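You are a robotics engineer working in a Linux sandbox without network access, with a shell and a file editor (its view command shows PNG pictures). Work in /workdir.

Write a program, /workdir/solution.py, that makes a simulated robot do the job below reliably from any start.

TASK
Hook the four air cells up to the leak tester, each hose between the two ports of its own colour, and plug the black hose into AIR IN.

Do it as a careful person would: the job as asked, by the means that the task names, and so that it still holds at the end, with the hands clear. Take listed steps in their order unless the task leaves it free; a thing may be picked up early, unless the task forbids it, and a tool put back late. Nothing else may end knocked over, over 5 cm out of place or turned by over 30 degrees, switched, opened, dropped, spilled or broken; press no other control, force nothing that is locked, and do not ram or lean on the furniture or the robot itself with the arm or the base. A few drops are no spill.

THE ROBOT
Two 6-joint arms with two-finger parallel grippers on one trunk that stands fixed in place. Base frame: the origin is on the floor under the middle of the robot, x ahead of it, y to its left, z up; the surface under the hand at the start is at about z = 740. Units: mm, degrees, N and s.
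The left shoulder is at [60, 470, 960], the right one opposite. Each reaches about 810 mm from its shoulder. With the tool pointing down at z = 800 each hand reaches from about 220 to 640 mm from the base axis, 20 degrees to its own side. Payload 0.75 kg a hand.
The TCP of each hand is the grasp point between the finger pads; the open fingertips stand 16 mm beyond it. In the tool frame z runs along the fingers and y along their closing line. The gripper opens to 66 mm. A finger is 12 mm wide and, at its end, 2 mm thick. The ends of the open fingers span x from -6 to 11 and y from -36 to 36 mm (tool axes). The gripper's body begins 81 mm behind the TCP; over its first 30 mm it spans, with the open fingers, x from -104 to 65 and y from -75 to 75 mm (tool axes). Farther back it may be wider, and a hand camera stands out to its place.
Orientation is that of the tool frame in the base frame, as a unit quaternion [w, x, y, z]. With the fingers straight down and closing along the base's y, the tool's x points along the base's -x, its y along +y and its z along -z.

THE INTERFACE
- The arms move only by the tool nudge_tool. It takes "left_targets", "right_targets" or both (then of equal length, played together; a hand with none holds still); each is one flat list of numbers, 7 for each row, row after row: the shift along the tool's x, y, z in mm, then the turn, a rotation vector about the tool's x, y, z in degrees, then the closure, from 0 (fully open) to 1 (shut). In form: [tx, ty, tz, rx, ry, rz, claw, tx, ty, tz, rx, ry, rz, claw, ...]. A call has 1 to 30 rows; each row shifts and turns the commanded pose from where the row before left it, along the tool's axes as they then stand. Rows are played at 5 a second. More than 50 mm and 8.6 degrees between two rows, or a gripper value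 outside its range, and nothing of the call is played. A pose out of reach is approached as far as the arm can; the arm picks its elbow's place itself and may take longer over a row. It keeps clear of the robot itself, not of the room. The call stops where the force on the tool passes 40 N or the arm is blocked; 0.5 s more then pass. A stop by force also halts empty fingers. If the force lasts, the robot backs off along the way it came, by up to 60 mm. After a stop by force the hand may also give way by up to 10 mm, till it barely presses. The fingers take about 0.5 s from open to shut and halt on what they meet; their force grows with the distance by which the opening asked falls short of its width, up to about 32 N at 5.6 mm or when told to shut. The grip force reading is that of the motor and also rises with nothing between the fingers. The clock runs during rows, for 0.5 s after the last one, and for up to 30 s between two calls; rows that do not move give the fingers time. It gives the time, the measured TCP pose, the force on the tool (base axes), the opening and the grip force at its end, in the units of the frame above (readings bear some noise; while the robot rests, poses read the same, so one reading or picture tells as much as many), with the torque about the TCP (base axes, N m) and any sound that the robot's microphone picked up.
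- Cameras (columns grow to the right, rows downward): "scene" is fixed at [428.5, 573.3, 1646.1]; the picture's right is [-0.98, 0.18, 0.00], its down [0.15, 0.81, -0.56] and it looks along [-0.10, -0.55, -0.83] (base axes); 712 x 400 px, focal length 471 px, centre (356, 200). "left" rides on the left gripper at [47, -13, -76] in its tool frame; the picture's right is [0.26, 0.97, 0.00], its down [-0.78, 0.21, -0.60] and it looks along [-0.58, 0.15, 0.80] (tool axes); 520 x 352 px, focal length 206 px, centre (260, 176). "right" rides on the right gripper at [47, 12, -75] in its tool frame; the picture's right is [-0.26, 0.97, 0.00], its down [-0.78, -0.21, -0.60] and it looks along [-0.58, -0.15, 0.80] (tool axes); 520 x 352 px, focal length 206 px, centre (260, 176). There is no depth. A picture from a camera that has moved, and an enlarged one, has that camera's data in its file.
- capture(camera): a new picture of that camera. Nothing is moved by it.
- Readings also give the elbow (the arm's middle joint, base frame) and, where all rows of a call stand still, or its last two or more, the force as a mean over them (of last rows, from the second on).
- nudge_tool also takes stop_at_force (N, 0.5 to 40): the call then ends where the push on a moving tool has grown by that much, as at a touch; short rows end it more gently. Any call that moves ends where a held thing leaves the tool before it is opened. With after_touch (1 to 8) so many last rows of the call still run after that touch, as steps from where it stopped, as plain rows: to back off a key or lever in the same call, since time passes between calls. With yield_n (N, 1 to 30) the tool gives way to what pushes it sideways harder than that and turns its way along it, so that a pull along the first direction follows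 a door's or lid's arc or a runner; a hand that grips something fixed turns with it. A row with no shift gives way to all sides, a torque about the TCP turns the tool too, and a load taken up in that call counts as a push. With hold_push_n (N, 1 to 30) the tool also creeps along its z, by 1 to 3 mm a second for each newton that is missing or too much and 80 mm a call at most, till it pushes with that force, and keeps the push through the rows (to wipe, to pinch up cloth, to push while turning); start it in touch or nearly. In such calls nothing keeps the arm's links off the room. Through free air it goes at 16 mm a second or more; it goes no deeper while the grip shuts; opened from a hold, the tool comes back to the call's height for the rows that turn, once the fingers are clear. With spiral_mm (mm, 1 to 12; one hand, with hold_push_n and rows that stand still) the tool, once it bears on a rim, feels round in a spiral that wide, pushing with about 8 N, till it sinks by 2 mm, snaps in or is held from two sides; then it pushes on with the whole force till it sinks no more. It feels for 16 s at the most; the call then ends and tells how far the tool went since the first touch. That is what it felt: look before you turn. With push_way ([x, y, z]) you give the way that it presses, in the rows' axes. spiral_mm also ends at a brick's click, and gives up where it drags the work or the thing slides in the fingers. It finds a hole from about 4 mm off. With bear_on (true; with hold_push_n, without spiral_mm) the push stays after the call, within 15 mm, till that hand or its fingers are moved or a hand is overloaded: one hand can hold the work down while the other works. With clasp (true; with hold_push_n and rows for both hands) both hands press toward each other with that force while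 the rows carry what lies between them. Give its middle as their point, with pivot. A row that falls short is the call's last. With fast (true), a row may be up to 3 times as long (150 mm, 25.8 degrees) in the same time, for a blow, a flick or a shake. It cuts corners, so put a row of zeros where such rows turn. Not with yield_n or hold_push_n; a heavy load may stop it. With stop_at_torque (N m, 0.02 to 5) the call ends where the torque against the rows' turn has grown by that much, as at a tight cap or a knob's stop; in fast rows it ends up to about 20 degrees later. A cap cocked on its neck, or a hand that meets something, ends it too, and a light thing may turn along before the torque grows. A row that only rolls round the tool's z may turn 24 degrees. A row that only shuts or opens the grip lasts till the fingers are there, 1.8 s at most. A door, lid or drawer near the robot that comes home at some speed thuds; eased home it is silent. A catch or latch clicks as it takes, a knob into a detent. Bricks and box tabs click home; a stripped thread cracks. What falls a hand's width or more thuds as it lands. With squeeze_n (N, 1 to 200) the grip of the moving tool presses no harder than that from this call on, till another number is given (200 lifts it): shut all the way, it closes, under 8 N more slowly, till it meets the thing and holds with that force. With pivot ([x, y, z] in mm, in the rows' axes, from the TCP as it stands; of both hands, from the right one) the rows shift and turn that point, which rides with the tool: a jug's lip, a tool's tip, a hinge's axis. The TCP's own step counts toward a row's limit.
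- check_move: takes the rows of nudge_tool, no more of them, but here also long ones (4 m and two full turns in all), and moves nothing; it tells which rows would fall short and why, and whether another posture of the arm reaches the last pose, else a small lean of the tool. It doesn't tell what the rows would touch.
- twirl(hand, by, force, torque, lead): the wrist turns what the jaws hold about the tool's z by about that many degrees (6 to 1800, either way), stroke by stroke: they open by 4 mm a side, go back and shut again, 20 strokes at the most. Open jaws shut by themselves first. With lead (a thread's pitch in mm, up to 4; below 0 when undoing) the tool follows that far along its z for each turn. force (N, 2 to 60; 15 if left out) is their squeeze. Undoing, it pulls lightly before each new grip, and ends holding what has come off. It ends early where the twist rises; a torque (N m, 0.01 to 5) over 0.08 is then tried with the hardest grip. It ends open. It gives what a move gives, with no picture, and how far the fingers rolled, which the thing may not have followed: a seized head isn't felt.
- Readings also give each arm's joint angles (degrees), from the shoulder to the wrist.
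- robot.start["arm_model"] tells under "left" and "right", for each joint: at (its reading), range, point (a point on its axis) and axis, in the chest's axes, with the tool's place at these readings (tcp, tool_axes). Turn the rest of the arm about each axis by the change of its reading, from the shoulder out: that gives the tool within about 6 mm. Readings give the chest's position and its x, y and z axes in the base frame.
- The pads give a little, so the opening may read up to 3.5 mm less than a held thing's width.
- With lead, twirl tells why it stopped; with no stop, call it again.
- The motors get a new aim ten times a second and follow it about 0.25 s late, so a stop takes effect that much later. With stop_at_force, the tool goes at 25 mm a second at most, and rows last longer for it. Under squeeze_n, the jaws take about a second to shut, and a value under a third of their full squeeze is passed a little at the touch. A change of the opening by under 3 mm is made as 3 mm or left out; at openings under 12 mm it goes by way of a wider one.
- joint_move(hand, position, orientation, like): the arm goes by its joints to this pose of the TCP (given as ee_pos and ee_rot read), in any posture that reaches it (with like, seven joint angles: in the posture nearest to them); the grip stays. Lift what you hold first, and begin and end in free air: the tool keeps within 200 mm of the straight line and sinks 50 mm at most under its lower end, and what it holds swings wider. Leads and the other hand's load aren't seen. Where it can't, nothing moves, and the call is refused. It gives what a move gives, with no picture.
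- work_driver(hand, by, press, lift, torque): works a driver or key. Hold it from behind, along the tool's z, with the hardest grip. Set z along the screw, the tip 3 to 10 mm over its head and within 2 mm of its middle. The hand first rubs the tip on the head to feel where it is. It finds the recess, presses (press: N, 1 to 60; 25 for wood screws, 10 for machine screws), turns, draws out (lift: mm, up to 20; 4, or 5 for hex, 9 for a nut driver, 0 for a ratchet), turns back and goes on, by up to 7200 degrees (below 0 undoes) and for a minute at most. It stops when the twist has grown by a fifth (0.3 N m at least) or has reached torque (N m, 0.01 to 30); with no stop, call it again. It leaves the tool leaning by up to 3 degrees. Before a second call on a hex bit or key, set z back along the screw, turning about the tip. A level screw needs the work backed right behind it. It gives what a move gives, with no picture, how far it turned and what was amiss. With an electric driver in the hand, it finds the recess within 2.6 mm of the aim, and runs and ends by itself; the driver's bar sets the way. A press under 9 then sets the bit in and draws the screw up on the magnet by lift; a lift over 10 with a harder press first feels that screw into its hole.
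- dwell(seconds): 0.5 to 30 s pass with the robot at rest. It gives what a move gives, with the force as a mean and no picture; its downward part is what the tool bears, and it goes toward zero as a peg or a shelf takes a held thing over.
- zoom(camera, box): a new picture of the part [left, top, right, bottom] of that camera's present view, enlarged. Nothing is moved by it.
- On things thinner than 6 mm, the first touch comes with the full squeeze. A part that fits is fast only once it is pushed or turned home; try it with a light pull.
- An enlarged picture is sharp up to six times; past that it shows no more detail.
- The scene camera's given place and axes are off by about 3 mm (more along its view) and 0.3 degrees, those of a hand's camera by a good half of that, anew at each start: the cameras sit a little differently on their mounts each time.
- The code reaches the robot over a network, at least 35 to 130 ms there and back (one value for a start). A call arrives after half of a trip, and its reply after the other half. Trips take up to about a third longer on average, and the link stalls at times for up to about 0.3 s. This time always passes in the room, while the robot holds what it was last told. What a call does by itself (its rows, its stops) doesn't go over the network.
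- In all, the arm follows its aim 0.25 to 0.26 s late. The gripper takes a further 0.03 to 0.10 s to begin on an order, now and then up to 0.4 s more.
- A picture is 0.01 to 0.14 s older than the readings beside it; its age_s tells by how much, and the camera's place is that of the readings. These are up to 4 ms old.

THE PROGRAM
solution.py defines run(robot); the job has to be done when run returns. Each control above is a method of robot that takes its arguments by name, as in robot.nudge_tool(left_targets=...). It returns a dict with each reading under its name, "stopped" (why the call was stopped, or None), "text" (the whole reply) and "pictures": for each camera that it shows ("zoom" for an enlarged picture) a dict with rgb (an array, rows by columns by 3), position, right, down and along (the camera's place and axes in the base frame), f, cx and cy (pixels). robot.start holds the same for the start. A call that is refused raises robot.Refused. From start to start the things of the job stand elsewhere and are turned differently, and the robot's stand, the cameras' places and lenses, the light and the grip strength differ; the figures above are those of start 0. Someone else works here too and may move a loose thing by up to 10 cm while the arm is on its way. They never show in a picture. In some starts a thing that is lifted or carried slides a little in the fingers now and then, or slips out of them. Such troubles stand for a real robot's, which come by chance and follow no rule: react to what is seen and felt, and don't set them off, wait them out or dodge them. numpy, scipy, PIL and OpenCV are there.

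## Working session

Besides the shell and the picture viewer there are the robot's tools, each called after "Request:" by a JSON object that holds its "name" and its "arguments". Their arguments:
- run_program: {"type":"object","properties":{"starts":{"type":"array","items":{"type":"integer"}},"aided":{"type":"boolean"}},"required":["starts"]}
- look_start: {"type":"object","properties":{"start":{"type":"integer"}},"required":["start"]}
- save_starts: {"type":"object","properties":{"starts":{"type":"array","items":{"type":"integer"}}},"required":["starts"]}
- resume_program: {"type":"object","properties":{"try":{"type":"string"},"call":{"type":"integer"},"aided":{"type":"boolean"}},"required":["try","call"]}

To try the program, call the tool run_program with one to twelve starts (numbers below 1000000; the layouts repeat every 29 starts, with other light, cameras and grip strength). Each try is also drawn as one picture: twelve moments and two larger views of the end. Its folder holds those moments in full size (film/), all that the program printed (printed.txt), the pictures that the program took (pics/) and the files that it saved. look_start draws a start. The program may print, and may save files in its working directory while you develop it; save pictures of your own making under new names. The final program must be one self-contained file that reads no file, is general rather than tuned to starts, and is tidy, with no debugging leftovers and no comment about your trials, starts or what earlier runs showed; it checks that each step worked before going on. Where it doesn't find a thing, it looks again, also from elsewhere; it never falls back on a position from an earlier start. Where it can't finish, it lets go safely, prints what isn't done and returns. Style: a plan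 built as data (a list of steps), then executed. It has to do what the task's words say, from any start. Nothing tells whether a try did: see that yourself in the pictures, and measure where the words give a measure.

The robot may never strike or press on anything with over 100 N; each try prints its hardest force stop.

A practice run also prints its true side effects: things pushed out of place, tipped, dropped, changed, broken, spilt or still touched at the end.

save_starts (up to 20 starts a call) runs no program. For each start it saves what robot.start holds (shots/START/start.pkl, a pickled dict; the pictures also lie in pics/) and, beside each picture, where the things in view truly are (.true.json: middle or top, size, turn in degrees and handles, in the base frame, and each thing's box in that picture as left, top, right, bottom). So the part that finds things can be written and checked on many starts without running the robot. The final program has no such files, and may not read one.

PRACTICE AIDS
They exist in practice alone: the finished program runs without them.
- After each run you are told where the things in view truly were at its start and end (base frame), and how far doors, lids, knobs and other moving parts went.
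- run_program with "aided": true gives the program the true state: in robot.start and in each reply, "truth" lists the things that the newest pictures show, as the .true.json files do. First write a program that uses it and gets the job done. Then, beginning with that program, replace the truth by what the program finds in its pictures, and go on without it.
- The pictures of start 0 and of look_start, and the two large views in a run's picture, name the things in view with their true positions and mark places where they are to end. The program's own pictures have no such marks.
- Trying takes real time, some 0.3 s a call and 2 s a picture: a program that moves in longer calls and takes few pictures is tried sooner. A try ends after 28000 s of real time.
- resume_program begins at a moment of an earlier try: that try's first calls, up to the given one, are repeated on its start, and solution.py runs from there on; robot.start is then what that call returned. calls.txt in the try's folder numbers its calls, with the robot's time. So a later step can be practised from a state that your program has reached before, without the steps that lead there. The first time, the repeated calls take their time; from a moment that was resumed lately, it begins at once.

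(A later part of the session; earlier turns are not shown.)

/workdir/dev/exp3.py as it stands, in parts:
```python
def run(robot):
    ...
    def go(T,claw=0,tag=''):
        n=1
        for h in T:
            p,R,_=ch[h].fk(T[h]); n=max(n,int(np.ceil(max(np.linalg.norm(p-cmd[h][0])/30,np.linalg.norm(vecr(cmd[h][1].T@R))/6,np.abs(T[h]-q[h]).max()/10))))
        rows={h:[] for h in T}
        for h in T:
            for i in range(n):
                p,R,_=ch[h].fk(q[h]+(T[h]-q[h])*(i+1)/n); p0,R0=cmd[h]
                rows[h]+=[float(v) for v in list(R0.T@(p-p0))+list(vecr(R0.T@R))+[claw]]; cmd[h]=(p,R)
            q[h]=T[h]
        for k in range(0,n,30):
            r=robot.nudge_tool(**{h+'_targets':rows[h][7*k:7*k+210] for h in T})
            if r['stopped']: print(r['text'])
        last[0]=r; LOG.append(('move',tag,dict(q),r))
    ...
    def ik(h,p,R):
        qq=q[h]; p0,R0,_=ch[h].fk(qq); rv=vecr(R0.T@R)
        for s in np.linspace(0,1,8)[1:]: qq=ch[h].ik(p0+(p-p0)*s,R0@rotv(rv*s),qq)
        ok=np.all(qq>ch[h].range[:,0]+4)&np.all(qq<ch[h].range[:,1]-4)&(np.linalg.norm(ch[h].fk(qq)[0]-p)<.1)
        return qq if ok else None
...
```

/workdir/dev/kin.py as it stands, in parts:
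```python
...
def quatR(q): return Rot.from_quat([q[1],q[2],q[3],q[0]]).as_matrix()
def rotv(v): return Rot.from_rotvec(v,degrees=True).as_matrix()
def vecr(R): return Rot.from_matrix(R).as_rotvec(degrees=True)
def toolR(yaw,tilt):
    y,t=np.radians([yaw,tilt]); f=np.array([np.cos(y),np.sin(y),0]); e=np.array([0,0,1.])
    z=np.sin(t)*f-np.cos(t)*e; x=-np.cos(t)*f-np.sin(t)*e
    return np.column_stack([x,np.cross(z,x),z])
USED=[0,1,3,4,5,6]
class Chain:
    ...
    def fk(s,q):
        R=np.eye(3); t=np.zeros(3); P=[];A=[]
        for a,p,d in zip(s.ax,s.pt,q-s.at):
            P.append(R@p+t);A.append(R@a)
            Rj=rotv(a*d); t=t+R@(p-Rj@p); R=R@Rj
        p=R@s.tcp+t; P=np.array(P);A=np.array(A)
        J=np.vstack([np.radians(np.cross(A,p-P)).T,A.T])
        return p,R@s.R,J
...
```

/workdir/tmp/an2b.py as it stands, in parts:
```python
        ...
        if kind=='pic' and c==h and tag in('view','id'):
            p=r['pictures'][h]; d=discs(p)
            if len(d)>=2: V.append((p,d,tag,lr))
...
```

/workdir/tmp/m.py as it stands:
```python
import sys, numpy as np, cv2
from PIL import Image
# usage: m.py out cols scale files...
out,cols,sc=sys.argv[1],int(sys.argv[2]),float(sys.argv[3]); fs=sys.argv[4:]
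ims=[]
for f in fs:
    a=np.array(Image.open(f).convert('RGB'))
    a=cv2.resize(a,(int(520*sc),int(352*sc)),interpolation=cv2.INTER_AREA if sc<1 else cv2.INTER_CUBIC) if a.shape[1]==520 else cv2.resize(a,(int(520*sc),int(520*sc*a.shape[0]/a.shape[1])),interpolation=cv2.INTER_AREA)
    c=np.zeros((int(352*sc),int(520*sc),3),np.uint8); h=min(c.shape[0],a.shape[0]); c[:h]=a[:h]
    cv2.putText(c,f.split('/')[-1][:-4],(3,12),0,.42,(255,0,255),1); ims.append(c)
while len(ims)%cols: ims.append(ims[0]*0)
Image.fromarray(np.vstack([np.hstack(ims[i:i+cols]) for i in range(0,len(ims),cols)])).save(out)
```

```bash
cd /workdir; python3 - <<'E'
s=open('dev/exp3.py').read()
s=s.replace("""            p,R,_=ch[h].fk(T[h]); n=max(n,int(np.ceil(max(np.linalg.norm(p-cmd[h][0])/30,np.linalg.norm(vecr(cmd[h][1].T@R))/6,np.abs(T[h]-q[h]).max()/10))))""",
"""            for s in np.linspace(0,1,9):
                v=ch[h].fk(q[h]+(T[h]-q[h])*s)[2]@(T[h]-q[h]); n=max(n,int(np.ceil(max(np.linalg.norm(v[:3])/40,np.linalg.norm(v[3:])/7.5,np.abs(T[h]-q[h]).max()/12))))""")
open('dev/exp3.py','w').write(s)
E
cat dev/kin.py dev/exp3.py > solution.py
cat > tmp/fake.py <<'E'
import pickle,sys,json,numpy as np,runpy
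class R:
    def __init__(s,i):
        s.start=pickle.load(open(f'/workdir/shots/{i}/start.pkl','rb')); s.start['truth']=json.load(open(f'/workdir/shots/{i}/pics/000_scene.true.json'))['things']; s.n=0
    def nudge_tool(s,**k):
        for h in('left','right'):
            if h+'_targets' in k:
                a=np.array(k[h+'_targets']).reshape(-1,7); assert np.linalg.norm(a[:,:3],axis=1).max()<50 and np.linalg.norm(a[:,3:6],axis=1).max()<8.6 and len(a)<=30; s.n+=len(a)
        return s.start
    def capture(s,**k): return s.start
    zoom=capture
for i in (0,8,14,6):
    r=R(i); runpy.run_path('/workdir/solution.py')['run'](r); print(r.n)
E
cd tmp; timeout 300 python3 fake.py
```

```text
366
309
372
Traceback (most recent call last):
  File "/workdir/tmp/fake.py", line 13, in <module>
    r=R(i); runpy.run_path('/workdir/solution.py')['run'](r); print(r.n)
            ~~~~~~~~~~~~~~~~~~~~~~~~~~~~~~~~~~~~~~~~~~~~~^^^
  File "/workdir/solution.py", line 86, in run
    go({'left':ik('left',p+[0,0,40],R)});go({'left':ik('left',p,R)},tag='plug'); cap('left','plug'); cap('left','plug',[185,60,335,162])
    ~~^^^^^^^^^^^^^^^^^^^^^^^^^^^^^^^^^^
  File "/workdir/solution.py", line 43, in go
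    v=ch[h].fk(q[h]+(T[h]-q[h])*s)[2]@(T[h]-q[h]); n=max(n,int(np.ceil(max(np.linalg.norm(v[:3])/40,np.linalg.norm(v[3:])/7.5,np.abs(T[h]-q[h]).max()/12))))
                     ~~~~^~~~~
TypeError: unsupported operand type(s) for -: 'NoneType' and 'float'
```

Request:
{"name": "run_program", "arguments": {"starts": [0,8,14], "aided": true}}

```text
start 0: the program ran to its end; ended at 65 s after 84 calls; force stops 0; side effects: none; picture: runs/007_start0/film.png
truly, at the start (base frame, mm): green hose middle [238.0, -223.0, 743.0]; green hose plug middle [226.0, 95.0, 748.0], turned 5.0 degrees; green hose plug middle [246.0, -542.0, 748.0], turned -2.0 degrees; red hose middle [301.0, -154.0, 743.0]; red hose plug middle [306.0, 165.0, 748.0], turned 12.0 degrees; red hose plug middle [292.0, -472.0, 748.0], turned -10.0 degrees; blue hose middle [449.0, -280.0, 743.0]; blue hose plug middle [433.0, 38.0, 748.0], turned 4.0 degrees; blue hose plug middle [459.0, -599.0, 748.0], turned 1.0 degrees; yellow hose middle [379.0, -149.0, 743.0]; yellow hose plug middle [362.0, 169.0, 748.0], turned 6.0 degrees; yellow hose plug middle [392.0, -468.0, 748.0], turned -1.0 degrees; black hose middle [332.0, 302.0, 746.0]; black hose plug middle [390.0, 267.0, 748.0], turned 64.0 degrees
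truly, at the end (base frame, mm): green hose middle [238.0, -223.0, 743.0]; green hose plug middle [226.0, 95.0, 748.0], turned 5.0 degrees; green hose plug middle [246.0, -542.0, 748.0], turned -2.0 degrees; red hose middle [301.0, -154.0, 743.0]; red hose plug middle [292.0, -472.0, 748.0], turned -10.0 degrees; blue hose middle [449.0, -280.0, 743.0]; blue hose plug middle [433.0, 38.0, 748.0], turned 4.0 degrees; blue hose plug middle [459.0, -599.0, 748.0], turned 1.0 degrees; yellow hose middle [379.0, -149.0, 743.0]; yellow hose plug middle [392.0, -468.0, 748.0], turned -1.0 degrees; black hose middle [332.0, 302.0, 746.0]; black hose plug middle [390.0, 267.0, 748.0], turned 64.0 degrees

start 8: the program ran to its end; ended at 57 s after 84 calls; force stops 2, the hardest at 40 N; side effects: none; picture: runs/007_start8/film.png
truly, at the start (base frame, mm): green hose middle [290.0, -98.0, 743.0]; green hose plug middle [280.0, 220.0, 748.0], turned 4.0 degrees; green hose plug middle [296.0, -417.0, 748.0], turned -2.0 degrees; red hose middle [329.0, -19.0, 743.0]; red hose plug middle [302.0, 299.0, 748.0], turned 18.0 degrees; red hose plug middle [352.0, -336.0, 748.0], turned -4.0 degrees; blue hose middle [416.0, -159.0, 744.0]; blue hose plug middle [392.0, 156.0, 748.0], turned -1.0 degrees; blue hose plug middle [458.0, -472.0, 748.0], turned 2.0 degrees; yellow hose middle [436.0, -70.0, 743.0]; yellow hose plug middle [461.0, 248.0, 748.0], turned -3.0 degrees; yellow hose plug middle [406.0, -387.0, 748.0], turned -1.0 degrees; black hose middle [395.0, 359.0, 746.0]; black hose plug middle [476.0, 307.0, 748.0], turned 48.0 degrees
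truly, at the end (base frame, mm): green hose middle [290.0, -98.0, 743.0]; green hose plug middle [280.0, 220.0, 748.0], turned 4.0 degrees; green hose plug middle [296.0, -417.0, 748.0], turned -2.0 degrees; red hose middle [329.0, -19.0, 743.0]; red hose plug middle [302.0, 299.0, 748.0], turned 18.0 degrees; red hose plug middle [352.0, -336.0, 748.0], turned -4.0 degrees; blue hose middle [416.0, -159.0, 744.0]; blue hose plug middle [458.0, -472.0, 748.0], turned 2.0 degrees; yellow hose middle [436.0, -70.0, 743.0]; yellow hose plug middle [461.0, 248.0, 748.0], turned -3.0 degrees; yellow hose plug middle [406.0, -387.0, 748.0], turned -1.0 degrees; black hose middle [395.0, 359.0, 746.0]; black hose plug middle [476.0, 307.0, 748.0], turned 48.0 degrees
time: 56.0
left_ee_pos: [452.5, 305.6, 808.4]
left_ee_rot: [0.036, -0.382, 0.922, 0.042]
left_force: [6.5, -3.1, 0.1]
left_torque: [0.07, 0.14, -0.07]
left_finger_gap: 66.0
left_gripper_force: 0.1
left_joint angles: [25.7, 28.4, 0.0, 100.6, -8.0, 52.2, 75.6]
left_elbow: [236.0, 386.2, 1196.1]
right_ee_pos: [300.6, -359.8, 959.4]
right_ee_rot: [0.17, 0.002, 0.985, 0.005]
right_force: [-1.0, 1.7, 2.3]
right_torque: [-0.23, 0.23, -0.08]
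right_finger_gap: 66.0
right_gripper_force: 0.0
right_joint angles: [32.0, -25.3, 0.0, 136.7, -12.5, 52.3, 38.5]
right_elbow: [-2.9, -509.8, 1257.1]
left joints allow a turn about the tool's z of: [250.0, -100.0]
chest position: [-0.2, 0.1, 960.0]
chest axes: [[1.0, -0.0001, 0.0001], [0.0001, 1.0, 0.0], [-0.0001, 0.0, 1.0]]
stops so far: 1, the hardest at 40 N
stopped in row 8 (left hand): the force on the tool passed its limit at 40 N (the readings are from after the stop); the commanded pose is now the measured one
time: 57.2
left_ee_pos: [455.0, 304.5, 801.7]
left_ee_rot: [0.044, -0.374, 0.926, 0.034]
left_force: [-4.4, 2.0, 2.6]
left_torque: [-0.86, -1.58, -0.28]
left_finger_gap: 66.0
left_gripper_force: 0.0
left_joint angles: [25.7, 28.9, 0.0, 101.4, -8.2, 49.6, 74.9]
left_elbow: [238.0, 385.1, 1193.9]
right_ee_pos: [300.5, -359.8, 959.4]
right_ee_rot: [0.17, 0.002, 0.985, 0.005]
right_force: [-0.6, 2.1, 1.8]
right_torque: [-0.18, 0.19, -0.06]
right_finger_gap: 66.0
right_gripper_force: 0.1
right_joint angles: [32.0, -25.3, 0.0, 136.7, -12.5, 52.3, 38.5]
right_elbow: [-2.9, -509.8, 1257.1]
left joints allow a turn about the tool's z of: [250.0, -100.0]
chest position: [-0.4, 0.1, 960.0]
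chest axes: [[1.0, 0.0, 0.0004], [0.0, 1.0, 0.0], [-0.0004, 0.0, 1.0]]
stops so far: 2, the hardest at 40 N
stopped in row 2 (left hand): the force on the tool passed its limit at 40 N (the readings are from after the stop); the commanded pose is now the measured one

start 14: the program ran to its end; ended at 64 s after 84 calls; force stops 2, the hardest at 49 N; side effects: none; picture: runs/007_start14/film.png
truly, at the start (base frame, mm): green hose middle [441.0, -164.0, 743.0]; green hose plug middle [466.0, 153.0, 748.0], turned -1.0 degrees; green hose plug middle [413.0, -482.0, 748.0], turned -9.0 degrees; red hose middle [366.0, -33.0, 743.0]; red hose plug middle [339.0, 284.0, 748.0], turned 18.0 degrees; red hose plug middle [390.0, -351.0, 748.0], turned -4.0 degrees; blue hose middle [475.0, -70.0, 746.0]; blue hose plug middle [529.0, 234.0, 748.0], turned -177.0 degrees; blue hose plug middle [450.0, -378.0, 748.0], turned 178.0 degrees; yellow hose middle [479.0, -97.0, 743.0]; yellow hose plug middle [493.0, 219.0, 748.0], turned -13.0 degrees; yellow hose plug middle [478.0, -415.0, 748.0], turned -6.0 degrees; black hose middle [444.0, 358.0, 746.0]; black hose plug middle [522.0, 305.0, 748.0], turned 43.0 degrees
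truly, at the end (base frame, mm): green hose middle [441.0, -164.0, 743.0]; green hose plug middle [466.0, 153.0, 748.0], turned -1.0 degrees; green hose plug middle [413.0, -482.0, 748.0], turned -9.0 degrees; red hose middle [366.0, -33.0, 743.0]; red hose plug middle [339.0, 284.0, 748.0], turned 18.0 degrees; red hose plug middle [390.0, -351.0, 748.0], turned -4.0 degrees; blue hose middle [475.0, -70.0, 746.0]; blue hose plug middle [529.0, 234.0, 748.0], turned -177.0 degrees; blue hose plug middle [450.0, -378.0, 748.0], turned 178.0 degrees; yellow hose middle [479.0, -97.0, 743.0]; yellow hose plug middle [493.0, 219.0, 748.0], turned -13.0 degrees; yellow hose plug middle [478.0, -415.0, 748.0], turned -6.0 degrees; black hose middle [444.0, 358.0, 746.0]; black hose plug middle [522.0, 305.0, 748.0], turned 43.0 degrees
time: 62.6
left_ee_pos: [499.8, 302.3, 812.5]
left_ee_rot: [0.024, -0.345, 0.937, 0.045]
left_force: [-1.9, 1.4, 0.0]
left_torque: [-0.07, -0.42, -0.08]
left_finger_gap: 66.0
left_gripper_force: 0.1
left_joint angles: [23.2, 35.2, 0.0, 86.9, -6.4, 59.6, 66.9]
left_elbow: [263.9, 383.0, 1170.9]
right_ee_pos: [298.9, -358.5, 957.7]
right_ee_rot: [0.172, 0.001, 0.985, 0.002]
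right_force: [-2.6, -4.3, -4.3]
right_torque: [0.25, -0.18, 0.06]
right_finger_gap: 66.0
right_gripper_force: 0.2
right_joint angles: [32.9, -25.3, 0.0, 137.1, -13.2, 52.2, 39.6]
right_elbow: [-3.0, -509.9, 1257.0]
left joints allow a turn about the tool's z of: [240.0, -100.0]
chest position: [0.1, 0.2, 960.0]
chest axes: [[1.0, 0.0, 0.0001], [0.0, 1.0, 0.0], [-0.0001, 0.0, 1.0]]
stops so far: 1, the hardest at 40 N
stopped in row 8 (left hand): the force on the tool passed its limit at 40 N (the readings are from after the stop); the commanded pose is now the measured one
time: 64.2
left_ee_pos: [502.1, 300.7, 803.8]
left_ee_rot: [0.028, -0.332, 0.942, 0.036]
left_force: [-2.2, 1.2, 3.5]
left_torque: [-0.98, -1.46, -0.2]
left_finger_gap: 66.0
left_gripper_force: 0.0
left_joint angles: [23.1, 35.9, 0.0, 87.5, -6.2, 57.0, 65.2]
left_elbow: [266.0, 382.1, 1168.1]
right_ee_pos: [298.9, -358.2, 957.8]
right_ee_rot: [0.172, 0.001, 0.985, 0.002]
right_force: [-0.8, -2.0, 0.5]
right_torque: [0.03, 0.08, -0.01]
right_finger_gap: 66.0
right_gripper_force: 0.0
right_joint angles: [32.9, -25.3, 0.0, 137.0, -13.3, 52.2, 39.8]
right_elbow: [-3.0, -509.9, 1257.0]
left joints allow a turn about the tool's z of: [240.0, -110.0]
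chest position: [-0.2, 0.2, 960.0]
chest axes: [[1.0, 0.0, 0.0004], [0.0, 1.0, -0.0001], [-0.0004, 0.0001, 1.0]]
stops so far: 2, the hardest at 49 N
stopped in row 2 (left hand): the force on the tool passed its limit at 49 N (the readings are from after the stop); the commanded pose is now the measured one
```

```bash
cd /workdir; cd runs/007_start8/pics; python3 /workdir/tmp/m.py /workdir/tmp/a.png 4 .75 $(ls *.png | sed -n 4,13p) $(ls *.png | tail -6)
```

```text
(no output)
```

View /workdir/tmp/a.png

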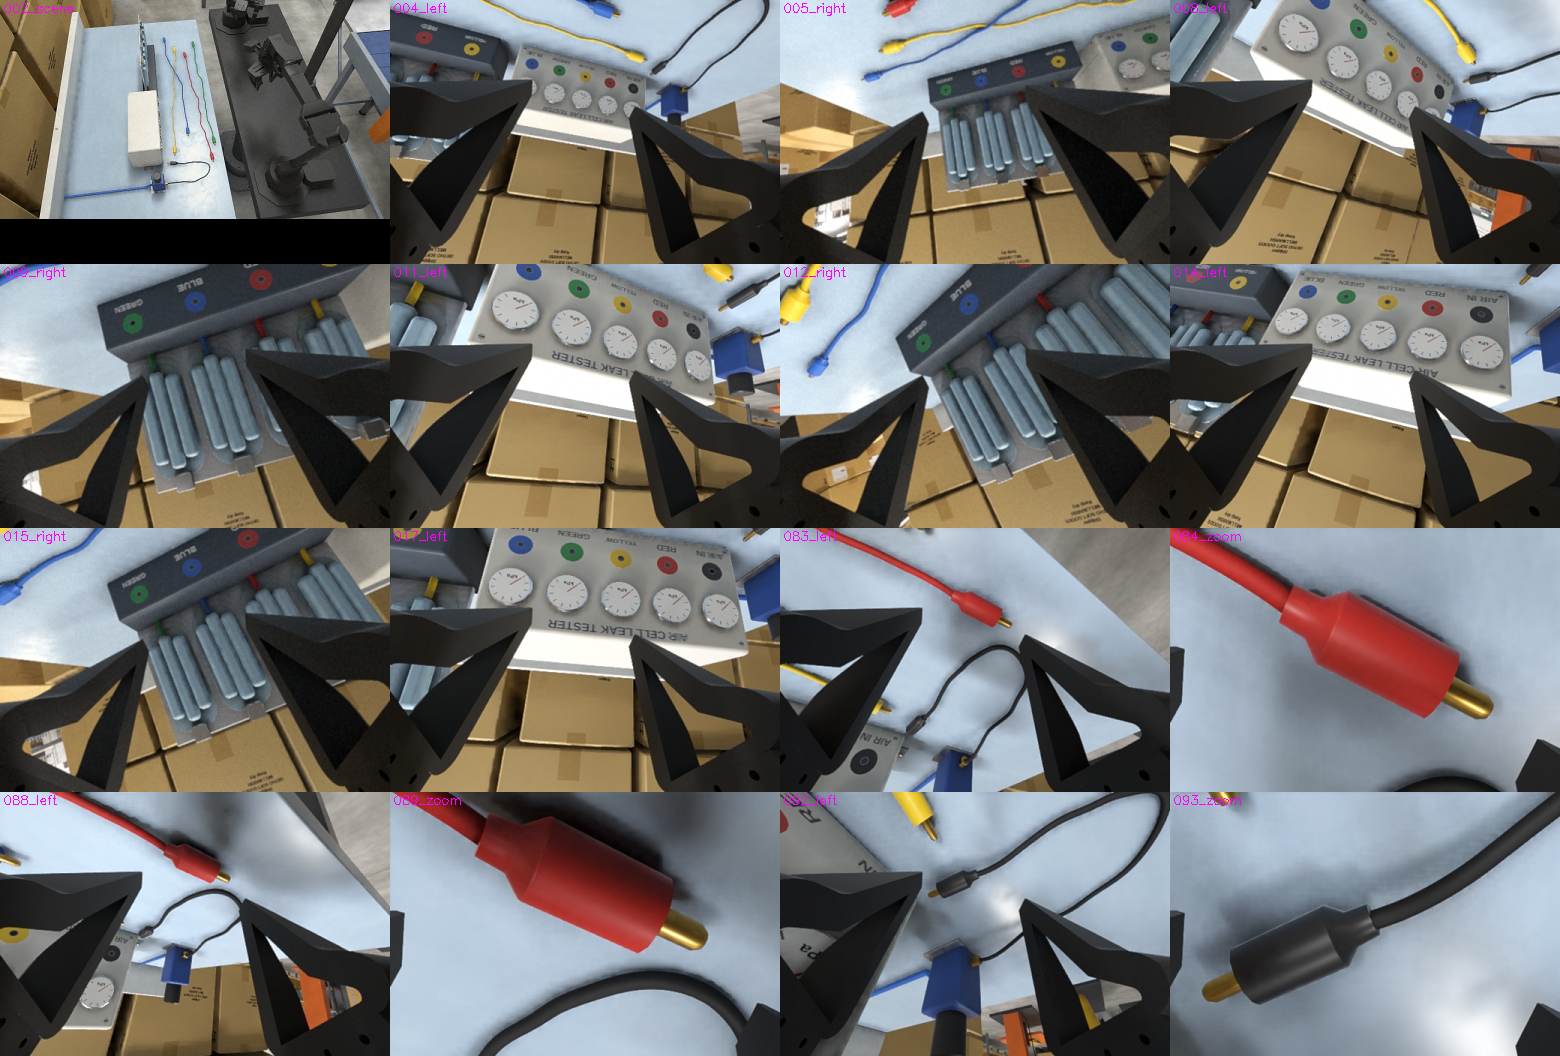

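```bash
cd /workdir
cat > dev/vis0.py <<'E'
import numpy as np, cv2, itertools
from scipy.optimize import least_squares
from kin import *
COLOURS=('red','yellow','green','blue')
class View:
    def __init__(s,p):
        s.rgb=p['rgb'].astype(np.float32); s.f=p['f']; s.c=np.array([p['cx'],p['cy']])-.5; s.o=np.array(p['position'],float)
        s.R=Rot.from_matrix(np.column_stack([p['right'],p['down'],p['along']])).as_matrix()
    def project(s,X):
        Y=(X-s.o)@s.R; return Y[...,:2]/np.maximum(Y[...,2:],1)*s.f+s.c
    def rays(s,P):
        P=(np.asarray(P,float)-s.c)/s.f; return np.concatenate([P,np.ones_like(P[...,:1])],-1)@s.R.T
def sample(img,P):
    P=np.asarray(P,np.float32); return cv2.remap(img,P[...,0],P[...,1],cv2.INTER_LINEAR,borderMode=cv2.BORDER_REPLICATE)
def score(rgb,c):
    r,g,b=rgb[...,0],rgb[...,1],rgb[...,2]; top=np.maximum(np.maximum(r,g),b)+12
    return {'red':lambda:(r-np.maximum(g,b))/.66,'yellow':lambda:(np.minimum(r,g)-b)/.62,'green':lambda:(g-np.maximum(r,b))/.38,'blue':lambda:(b-np.maximum(r,g))/.46}[c]()/top
def blobs(v,c):
    m=(score(cv2.GaussianBlur(v.rgb,(0,0),.7),c)>.6).astype(np.uint8); out=[]
    for ct in cv2.findContours(m,cv2.RETR_EXTERNAL,cv2.CHAIN_APPROX_NONE)[0]:
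        A=cv2.contourArea(ct)
        if A<25 or len(ct)<8: continue
        (x,y),(a,b),_=cv2.fitEllipse(ct)
        if abs(A/(np.pi*a*b/4)-1)<.08 and a/b>.3: out.append((np.array([x,y]),b/2+.5))
    return out
def rim(v,R,t,ys,rad,w):
    a=np.linspace(0,2*np.pi,48,endpoint=False); ring=np.c_[0*a,np.cos(a),np.sin(a)]; K=[];E=[]
    for k,y in enumerate(ys):
        P=v.project(t+(ring*rad+[0,y,0])@R.T); T=np.roll(P,-1,0)-np.roll(P,1,0); N=np.c_[T[:,1],-T[:,0]]; N/=np.linalg.norm(N,axis=1)[:,None]
        if ((P-P.mean(0))*N).sum()<0: N=-N
        u=np.arange(-w,w+.01,.25); Q=P[:,None]+N[:,None]*u[:,None]; pr=sample(v.rgb,Q)
        ok=((Q>0)&(Q<np.array(v.rgb.shape[1::-1])-1)).all((1,2))
        if ok.sum()<24: continue
        a_,b_=pr[:,:3].mean(1),pr[:,-3:].mean(1); A,B=np.median(a_[ok],0),np.median(b_[ok],0); d=np.linalg.norm(A-B)
        ok&=(np.linalg.norm(a_-A,axis=1)<.35*d)&(np.linalg.norm(b_-B,axis=1)<.35*d)
        if d<25 or ok.sum()<24: continue
        m=((pr-b_[:,None])*(a_-b_)[:,None]).sum(-1)/(((a_-b_)**2).sum(-1)[:,None]+1)
        E.append((P+N*(u[0]-.125+m.sum(1)*.25)[:,None])[ok]); K+=[k]*ok.sum()
    return (np.array(K),np.vstack(E)) if E else (None,None)
E
cat > tmp/an3.py <<'E'
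import sys; sys.path.insert(0,'dev')
from vis0 import *
ORD={'left':['black','red','yellow','green','blue'],'right':['yellow','red','blue','green']}
YS={'left':np.array([2,1,0,-1,-2.])*58,'right':np.array([1.5,.5,-.5,-1.5])*92}
RAD=13.
def find(v,h):
    C={c:blobs(v,c) for c in COLOURS}; best=None
    for cs in list(itertools.combinations(COLOURS,4))+list(itertools.combinations(COLOURS,3)):
      for combo in itertools.product(*[C[c] for c in cs]):
        P=np.array([b[0] for b in combo]); r=np.array([b[1] for b in combo]); Y=np.array([[0,YS[h][ORD[h].index(c)],0] for c in cs])
        if np.linalg.svd(P-P.mean(0))[1][1]>2.5: continue
        D=v.rays(P); X=v.o+D*((778-v.o[2])/D[:,2])[:,None]
        def res(x):
            W=x[:3]+Y@rotv(x[3:]).T
            return np.r_[(v.project(W)-P).ravel(),x[3:]/[4,1,8],(RAD*v.f/((W-v.o)@v.R[:,2])/r-1)/.15]
        s=least_squares(res,np.r_[(X-Y).mean(0),0,0,0],max_nfev=20)
        if s.cost<8 and (best is None or s.cost<best.cost): best=s
      if best is not None: return best.x
def pres(v,R,t,K,E,ys,rad):
    D=v.rays(E)@R; o=(v.o-t)@R; X=o+D*(-o[0]/D[:,0])[:,None]; return np.hypot(X[:,1]-ys[K],X[:,2])-rad
DATA=[]
for st_ in (0,8,14):
    st,LOG=pickle.load(open(f'runs/007_start{st_}/log.pkl','rb'))
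    for kind,tag,c,r in LOG:
        if kind=='move': lr=r; lq=c; continue
        if tag not in('view','survey'): continue
        v=View(r['pictures'][c]); x=find(v,c)
        if x is None: continue
        for w in (4,3,2.5):
            K,E=rim(v,rotv(x[3:]),x[:3],YS[c],RAD,w)
            if K is None: break
            s=least_squares(lambda x:pres(v,rotv(x[3:]),x[:3],K,E,YS[c],RAD),x,loss='soft_l1',f_scale=.2); x=s.x
        if K is not None and len(set(K))>=3: DATA.append(dict(start=st_,h=c,v=v,x=x,K=K,E=E,read=lr,qc=lq[c],st=st))
for h in('left','right'):
    D=[d for d in DATA if d['h']==h]; print(h,len(D))
    n=len(YS[h])
    def f(p):
        ys=YS[h].copy(); ys[1:-1]+=p[1:n-1]
        return np.concatenate([pres(d['v'],rotv(x[3:]),x[:3],d['K'],d['E'],ys,p[0]) for d,x in zip(D[::3],p[n-1:].reshape(-1,6))])
    s=least_squares(f,np.r_[RAD,np.zeros(n-2),np.ravel([d['x'] for d in D[::3]])],loss='soft_l1',f_scale=.2,max_nfev=15)
    print(s.x[:n-1],np.median(np.abs(s.fun)))
    for d in D[:12]: print(d['start'],len(set(d['K'])),d['x'].round(1))
pickle.dump(DATA,open('tmp/cal.pkl','wb'))
E
time python3 tmp/an3.py
```

```text
left 63
[13.15966948 -0.14860772 -0.18459919 -0.14867095] 0.07864362613704223
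0 5 [464.1  53.2 784.4  -2.2   1.2   1.9]
0 4 [462.   53.1 781.7  -2.3   0.9   1.5]
0 5 [462.3  52.5 785.6  -2.1   1.8   2.1]
0 5 [463.1  53.  781.9  -2.3   1.2   1.7]
0 5 [461.4  53.4 783.3  -2.2   2.1   1.9]
0 5 [462.9  51.9 782.7  -2.2   1.1   1.9]
0 5 [462.   52.5 784.9  -2.2   1.8   2.1]
0 5 [462.5  52.3 782.8  -2.2   1.4   1.9]
0 5 [461.8  53.7 782.7  -2.3   2.3   1.8]
0 5 [462.1  53.5 781.8  -2.3   2.    1.6]
0 5 [462.4  52.6 785.8  -2.    1.8   2.1]
0 5 [ 4.636e+02  5.190e+01  7.822e+02 -2.200e+00  6.000e-01  1.700e+00]
right 44
[14.34667921  0.43887655  0.37942656] 0.13025275530669944
0 4 [ 495.9 -303.   781.7   -2.7   15.1    2.9]
0 4 [ 485.4 -303.4  778.2   -2.7   11.2    3.4]
0 4 [ 485.1 -295.7  782.2   -3.2   15.9    2.9]
0 3 [ 486.5 -297.4  783.1   -2.2   16.3    4.4]
0 3 [ 486.3 -298.   780.6   -3.1   15.5    3.1]
0 3 [ 484.9 -300.6  788.4   -2.2   11.1    4.2]
0 4 [ 485.  -305.2  775.3   -2.7   10.     3.2]
0 3 [ 482.8 -299.5  785.9   -2.5   12.1    4.1]
0 4 [ 474.2 -295.9  769.2   -3.1   10.6    3.2]
0 4 [ 484.7 -297.   779.4   -3.5   13.9    2.2]
0 3 [ 485.8 -304.7  781.    -2.5   11.1    3.7]
0 4 [ 485.8 -302.   780.3   -2.9   12.     3.1]
real	0m8.456s
user	0m7.965s
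sys	0m1.516s
```

```bash
cd /workdir; sed -i 's/\*58,/*55,/; s/\*92}/*80}/; s/^RAD=13./RAD=12.5/; s/for d in D\[:12\]/for d in D[:0]/' tmp/an3.py; python3 tmp/an3.py; cat > tmp/an4.py <<'E'
import sys; sys.path.insert(0,'dev')
from vis0 import *
np.set_printoptions(suppress=True,linewidth=170)
DATA=pickle.load(open('tmp/cal.pkl','rb'))
for h in('left','right'):
  for st_ in (0,8,14):
    D=[d for d in DATA if d['h']==h and d['start']==st_]; ch=Chain(D[0]['st'],h)
    for d in D:
        r=d['read']; p=np.array(r[h+'_ee_pos']); R=quatR(r[h+'_ee_rot']); d['q']=ch.ik(p,R,np.array(r[h+'_joint angles'])[USED]); d['p']=p; d['R']=R
        d['Rp']=R.T@rotv(d['x'][3:]); d['tp']=R.T@(d['x'][:3]-p)
        J=ch.fk(d['q'])[2]; com=R@np.array([-10,0,-120.]); F=np.array([0,0,-10.]); d['tau']=(J[:3].T@F*57.3+J[3:].T@np.cross(com,F))/1000
    def f(x,mode):
        out=[]
        for d in D:
            dq=x[4:10]*mode[0]+x[17:23]*d['tau']*mode[2]
            p,R,_=ch.fk(d['q']+dq); p=p+R@x[10:13]*mode[1]; R=R@rotv(x[13:16]*mode[1])
            out.append(np.r_[(p+R@d['tp']*(1+x[16]/100)-x[:3]),vecr(R@d['Rp']@rotv([0,0,-x[3]]))*[5,1.5,5]])
        return np.r_[np.ravel(out),x[4:]*.1]
    for mode in ((0,0,0),(1,0,0),(0,1,0),(1,1,0),(1,1,1)):
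        s=least_squares(f,np.r_[D[0]['x'][:3],np.zeros(20)],args=(mode,),loss='soft_l1')
        e=s.fun[:6*len(D)].reshape(-1,6)/[1,1,1,5,1.5,5]
        print(h,st_,len(D),mode,'rms',e.std(0).round(2), *(('panel',s.x[:4].round(1),'dq',s.x[4:10].round(1),'mount',s.x[10:16].round(1),'sc',s.x[16].round(1),s.x[17:].round(1)) if mode[0] else ()))
E
python3 tmp/an4.py
```

```text
left 63
[12.46975626 -0.1448455  -0.17917369 -0.1424883 ] 0.07114258083180935
right 44
[12.91156657  0.47113941  0.42994033] 0.1002537169550175
left 0 19 (0, 0, 0) rms [1.5  0.93 1.29 0.15 0.72 0.2 ]
left 0 19 (1, 0, 0) rms [0.66 0.66 0.31 0.04 0.26 0.06] panel [459.2  53.4 781.7   0.2] dq [ 0.5  0.2 -0.3 -0.4  0.9 -2.3] mount [0. 0. 0. 0. 0. 0.] sc 7.9 [0. 0. 0. 0. 0. 0.]
left 0 19 (0, 1, 0) rms [0.85 0.7  1.2  0.12 0.35 0.12]
left 0 19 (1, 1, 0) rms [0.26 0.27 0.15 0.06 0.25 0.05] panel [471.1  63.  785.8   1.2] dq [-0.9  0.1 -0.4 -0.4  0.9 -1.3] mount [-3.2  0.7  3.3  0.1  0.1  1.3] sc 5.5 [0. 0. 0. 0. 0. 0.]
left 0 19 (1, 1, 1) rms [0.21 0.2  0.2  0.05 0.25 0.04] panel [464.8  56.7 784.6   0.3] dq [-0.1  0.4 -1.6 -0.5  0.8 -1.3] mount [-3.1  1.2  3.2  0.1  0.   1.3] sc 5.5 [ 0.  -0.   0.4  0.2 -0.1 -0.4]
left 8 21 (0, 0, 0) rms [2.69 2.03 1.36 0.31 0.87 0.36]
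left 8 21 (1, 0, 0) rms [0.67 1.11 0.56 0.03 0.51 0.05] panel [512.3 155.9 778.3   1. ] dq [-1.4  1.  -0.6  2.1  0.6 -2.7] mount [0. 0. 0. 0. 0. 0.] sc 7.2 [0. 0. 0. 0. 0. 0.]
left 8 21 (0, 1, 0) rms [0.67 1.97 1.02 0.52 0.61 0.28]
left 8 21 (1, 1, 0) rms [0.12 0.16 0.22 0.04 0.47 0.06] panel [514.6 157.3 781.3   0.7] dq [-1.2  0.4  0.1  2.2  0.3 -1.4] mount [-4.4  1.9  4.8 -0.1 -0.   1.4] sc 5.3 [0. 0. 0. 0. 0. 0.]
left 8 21 (1, 1, 1) rms [0.14 0.14 0.26 0.02 0.46 0.05] panel [507.7 149.1 779.4  -0.6] dq [-0.1  0.5 -0.8  2.   0.1 -1.5] mount [-3.9  2.2  5.6 -0.1 -0.1  1.5] sc 5.2 [-0.  -0.   0.4  0.5 -0.2 -1.8]
left 14 23 (0, 0, 0) rms [2.91 3.97 1.48 0.22 0.63 0.22]
left 14 23 (1, 0, 0) rms [0.56 0.78 0.39 0.07 0.66 0.06] panel [543.2 129.3 779.3  -2.3] dq [ 2.1  0.6 -0.2  2.   0.9  3. ] mount [0. 0. 0. 0. 0. 0.] sc 6.4 [0. 0. 0. 0. 0. 0.]
left 14 23 (0, 1, 0) rms [1.53 2.63 0.97 0.6  0.73 0.43]
left 14 23 (1, 1, 0) rms [0.24 0.35 0.18 0.08 0.68 0.06] panel [552.7 141.6 781.5  -1.4] dq [0.9 0.4 0.  2.  0.9 1.4] mount [-2.9  1.8  1.7  0.2  0.1 -1.4] sc 5.4 [0. 0. 0. 0. 0. 0.]
left 14 23 (1, 1, 1) rms [0.28 0.32 0.23 0.06 0.66 0.07] panel [544.9 131.3 779.2  -2.8] dq [ 2.1  0.6 -0.5  2.   0.8  1.4] mount [-2.7  2.   2.6  0.3 -0.1 -1.4] sc 5.3 [ 0.  -0.   0.3  0.4  0.1 -1.8]
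right 0 19 (0, 0, 0) rms [2.74 3.17 2.95 0.21 0.39 0.22]
right 0 19 (1, 0, 0) rms [0.58 1.98 1.46 0.31 1.35 0.28] panel [ 345.8 -141.5  826.8   29.6] dq [25.7 -8.1  2.7  1.7 -0.3 -2.3] mount [0. 0. 0. 0. 0. 0.] sc 5.0 [0. 0. 0. 0. 0. 0.]
right 0 19 (0, 1, 0) rms [2.08 2.18 3.24 0.43 0.6  0.47]
right 0 19 (1, 1, 0) rms [0.44 0.85 0.51 0.32 0.96 0.32] panel [ 432.6 -227.3  810.2   13.1] dq [10.4 -5.3  1.8  1.6 -0.6 -0.3] mount [ 0.3 -2.3 14.2  0.3 -1.5 -0.3] sc 2.5 [0. 0. 0. 0. 0. 0.]
right 0 19 (1, 1, 1) rms [0.63 0.69 0.76 0.21 0.82 0.25] panel [ 418.6 -211.7  823.2   15. ] dq [13.6 -7.3  3.6  0.8  0.1  0.5] mount [-0.9 -1.5  7.3  1.  -0.5  0.5] sc 1.6 [-0.   0.6 -0.7 -1.7 -1.7  2.4]
right 8 11 (0, 0, 0) rms [5.77 2.5  4.56 0.38 1.2  0.66]
right 8 11 (1, 0, 0) rms [0.54 2.1  2.14 0.16 1.74 0.13] panel [430.5 -98.6 825.3  17.5] dq [14.7 -6.3  2.5  1.  -2.5 -4.7] mount [0. 0. 0. 0. 0. 0.] sc 4.7 [0. 0. 0. 0. 0. 0.]
right 8 11 (0, 1, 0) rms [3.38 2.74 5.35 0.59 1.28 0.76]
right 8 11 (1, 1, 0) rms [0.24 0.51 0.87 0.23 1.55 0.24] panel [ 490.3 -160.1  810.2    7. ] dq [ 5.6 -4.3  1.9  1.3 -2.6 -1.9] mount [ 2.   1.5  5.5  0.9 -1.7 -1.9] sc 4.1 [0. 0. 0. 0. 0. 0.]
right 8 11 (1, 1, 1) rms [0.19 0.46 0.98 0.14 1.55 0.17] panel [ 471.5 -119.9  818.2   11.3] dq [10.5 -4.4  3.7  0.8 -2.1 -1.4] mount [-0.1  2.2  7.5  1.3 -0.4 -1.4] sc 4.7 [ 0.   0.  -1.  -1.6 -0.7  5.2]
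right 14 14 (0, 0, 0) rms [2.5  3.1  1.46 0.53 1.4  0.55]
right 14 14 (1, 0, 0) rms [0.28 2.77 1.56 0.2  1.83 0.13] panel [479.7 -83.9 819.9  16.6] dq [14.5 -4.4  0.7 -0.4  1.2 -8.2] mount [0. 0. 0. 0. 0. 0.] sc 7.4 [0. 0. 0. 0. 0. 0.]
right 14 14 (0, 1, 0) rms [1.5  0.99 1.78 0.31 1.6  0.49]
right 14 14 (1, 1, 0) rms [0.31 0.38 0.37 0.26 1.65 0.22] panel [ 514.  -127.8  809.9    9.3] dq [ 9.1 -3.4  1.   0.   1.2 -3.5] mount [ 2.1  2.4  1.9  1.3 -1.6 -3.5] sc 5.4 [0. 0. 0. 0. 0. 0.]
right 14 14 (1, 1, 1) rms [0.32 0.3  0.44 0.14 1.62 0.19] panel [ 503.4 -100.6  823.3   11.7] dq [12.1 -3.4  1.1 -0.3  1.7 -3.1] mount [-1.8  3.2  0.3  1.7 -0.2 -3.1] sc 5.6 [ 0.  -0.  -0.4 -2.1 -1.1  7.5]
```

```bash
cd /workdir; sed -i 's/\*55,/*58,/; s/\*80}/*84}/; s/^RAD=12.5/RAD=13.0/' tmp/an3.py; sed -i 's/^        v=View(r\[.pictures.\]\[c\]); x=find(v,c)/        RAD=13 if c=="left" else 14; v=View(r["pictures"][c]); x=find(v,c)/' tmp/an3.py;  python3 tmp/an3.py; cat > tmp/an5.py <<'E'
import sys; sys.path.insert(0,'dev')
from vis0 import *
np.set_printoptions(suppress=True,linewidth=190)
DATA=pickle.load(open('tmp/cal.pkl','rb'))
YS={'left':np.array([2,1,0,-1,-2.]),'right':np.array([1.5,.5,-.5,-1.5])}
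for h in('left','right'):
  for st_ in (0,8,14):
    D=[d for d in DATA if d['h']==h and d['start']==st_]; ch=Chain(D[0]['st'],h)
    for d in D:
        r=d['read']; p=np.array(r[h+'_ee_pos']); R=quatR(r[h+'_ee_rot']); d['q']=ch.ik(p,R,np.array(r[h+'_joint angles'])[USED]); v=d['v']
        d['o']=R.T@(v.o-p); d['D']=v.rays(d['E'])@R
    def f(x):
        out=[]
        for d in D:
            p,R,_=ch.fk(d['q']+x[4:10]); p=p+R@x[10:13]; R=R@rotv(x[13:16]); Rp=rotv([0,0,x[3]])@rotv([0,x[19],0])
            o=(p+R@d['o']-x[:3])@Rp; Dd=d['D']@R.T@Rp; X=o+Dd*(-o[0]/Dd[:,0])[:,None]
            out.append((np.hypot((X[:,1]-YS[h][d['K']]*x[16])/x[17],X[:,2]/x[18])-1)*13)
        return np.r_[np.concatenate(out),x[4:10]*[3,3,3,1,1,1],x[10:13]*.5,x[13:16]]
    s=least_squares(f,np.r_[D[0]['x'][:3],np.zeros(13),58 if h=='left' else 84,13,13,0],loss='soft_l1',f_scale=.5)
    print(h,st_,len(D),np.median(np.abs(s.fun)).round(2),'panel',s.x[:4].round(1),'dq',s.x[4:10].round(1),'mount',s.x[10:16].round(1),'dims',s.x[16:].round(2))
E
python3 tmp/an5.py
```

```text
left 63
[13.1596695  -0.14860787 -0.18459945 -0.14867111] 0.07864370017110289
right 44
[13.74066111  0.4356285   0.4403249 ] 0.10101957163179343
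left 0 19 0.14 panel [466.3  56.2 793.6  -0.1] dq [-0.  -0.6 -0.3 -0.7  1.  -1.6] mount [-0.4  0.3 -2.2  0.1 -0.1  1.6] dims [58.2  13.26 13.26 -1.  ]
left 8 21 0.15 panel [508.6 147.7 783.7  -0.7] dq [-0.   0.1  0.1  2.1  0.4 -1.5] mount [-1.4  1.2  0.6 -0.2 -0.1  1.6] dims [57.99 13.12 13.1  -0.03]
left 14 23 0.0 panel [-852376.6  106163.8 -323036.8      -7.1] dq [-0. -0. -0.  0.  0.  0.] mount [-0.  0.  0. -0.  0. -0.] dims [    64.9    9173.14 918487.7    -110.64]
right 0 19 0.14 panel [ 463.4 -300.1  784.8    0.7] dq [ 0.  -0.2  0.4  2.1 -0.7  1. ] mount [-1.5 -2.6  2.4  0.1  0.2  1. ] dims [84.03 13.7  13.66  1.68]
right 8 11 0.17 panel [ 517.7 -200.9  778.7    0.7] dq [ 0.   0.7  0.3  1.7 -2.8 -1. ] mount [-0.5 -0.4  0.2 -0.2  0.2 -1. ] dims [84.51 13.85 13.79  2.07]
right 14 14 0.16 panel [ 559.8 -204.5  785.6    0.2] dq [-0.  -0.2  0.3  0.2  1.  -3. ] mount [ 1.1  0.6 -0.8  0.4 -0.3 -3.1] dims [84.04 13.8  13.72  0.84]
```

```bash
cd /workdir; python3 - <<'E'
s=open('tmp/an5.py').read()
s=s.replace("d['D']=v.rays(d['E'])@R","d['n']=(d['E']-v.c)/v.f; d['RC']=R.T@v.R")
s=s.replace("Dd=d['D']@R.T@Rp;","n=d['n']; r2=(n**2).sum(1)[:,None]; n=n*(1+x[22]/100+x[20]/100*r2+x[21]/100*r2**2); Dd=np.c_[n,np.ones(len(n))]@d['RC'].T@R.T@Rp;")
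s=s.replace("out.append((np.hypot((X[:,1]-YS[h][d['K']]*x[16])/x[17],X[:,2]/x[18])-1)*13)","out.append(np.hypot(X[:,1]-YS[h][d['K']]*x[16],X[:,2])-x[17]-x[18]*np.linalg.norm(X-o,axis=1)/206)")
s=s.replace("x[13:16]]","x[13:16]*10,x[19]*10]").replace("13,13,0]","13,0,0,0,0,0]")
open('tmp/an5.py','w').write(s)
E
python3 tmp/an5.py
```

```text
left 0 19 0.14 panel [466.2  56.2 793.3  -0. ] dq [ 0.  -0.6 -0.3 -0.6  1.  -3.1] mount [-0.5  0.3 -2.1  0.1 -0.1  0. ] dims [58.17 13.44 -0.16 -0.68  0.36 -0.27 -0.09]
left 8 21 0.14 panel [508.5 147.7 783.6  -0.7] dq [ 0.   0.1  0.1  2.1  0.3 -3.1] mount [-1.4  1.3  0.5 -0.2 -0.1  0. ] dims [58.01 13.6  -0.39 -0.01  0.36 -0.33 -0.08]
left 14 23 0.15 panel [559.7 148.6 788.9  -0.6] dq [ 0.  -0.4  0.2  1.8  0.9  2.5] mount [ 0.3  0.5 -2.4 -0.  -0.2 -0. ] dims [58.17 13.67 -0.43 -0.4   0.33 -0.23 -0.01]
right 0 19 0.14 panel [ 463.5 -300.1  785.4    0.7] dq [-0.  -0.4  0.4  2.1 -0.7  2. ] mount [-1.2 -2.6  3.   0.1  0.   0. ] dims [83.93 13.47  0.17  1.08 -0.2   0.16  0.19]
right 8 11 0.17 panel [ 517.5 -200.9  780.5    0.7] dq [ 0.   0.4  0.4  1.7 -2.8 -2.1] mount [-0.2 -0.   0.6 -0.  -0.1 -0. ] dims [84.7  13.53  0.28  1.25 -0.11  0.07  0.76]
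right 14 14 0.17 panel [ 559.9 -204.6  785.9    0.1] dq [-0.  -0.3  0.4  0.2  1.  -6.2] mount [ 1.2  0.6 -0.5  0.5 -0.3 -0. ] dims [83.95 13.53  0.19  0.44  0.14 -0.08 -0.09]
```

```bash
cd /workdir
cat > tmp/an6.py <<'E'
import sys; sys.path.insert(0,'dev')
from vis0 import *
DATA=pickle.load(open('tmp/cal.pkl','rb'))
def rect(v,o,U,V,ur,vr,k=2):
    u=np.arange(ur[0],ur[1],np.sign(ur[1]-ur[0])/k); w=np.arange(vr[0],vr[1],np.sign(vr[1]-vr[0])/k)
    im=sample(v.rgb,v.project(o+u[None,:,None]*U+w[:,None,None]*V)).astype(np.uint8).copy()
    for a in range(-1000,1000,20):
        i=int(abs(a-ur[0])*k); j=int(abs(a-vr[0])*k)
        if min(ur)<=a<=max(ur): cv2.line(im,(i,0),(i,8 if a%100 else 999),(255,0,255)); cv2.putText(im,str(a),(i,18),0,.3,(255,0,255)) if a%40==0 else 0
        if min(vr)<=a<=max(vr): cv2.line(im,(0,j),(8 if a%100 else 1999,j),(255,0,255)); cv2.putText(im,str(a),(10,j),0,.3,(255,0,255))
    return im
ims=[]
for h,k in(('left',4),('right',0)):
    d=[d for d in DATA if d['h']==h and d['start']==8][k]; R=rotv(d['x'][3:]*[1,0,1])
    ims.append(rect(d['v'],d['x'][:3],R[:,1],R[:,2],(200,-200),(120,-60),1.9))
top=np.hstack(ims)
st,LOG=pickle.load(open('runs/007_start8/log.pkl','rb')); v=View([r for k,t,c,r in LOG if c=='scene'][0]['pictures']['scene'])
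a=rect(v,np.array([510,148,740.]),np.array([0,1.,0]),np.array([1.,0,0]),(400,-800),(200,-330),1.2)
out=np.zeros((top.shape[0]+a.shape[0],max(top.shape[1],a.shape[1]),3),np.uint8); out[:top.shape[0],:top.shape[1]]=top; out[top.shape[0]:,:a.shape[1]]=a
cv2.imwrite('tmp/a.png',out[...,::-1]); print(v.o)
E
python3 tmp/an6.py
```

```text
[ 457.4  865.  1955.4]
```

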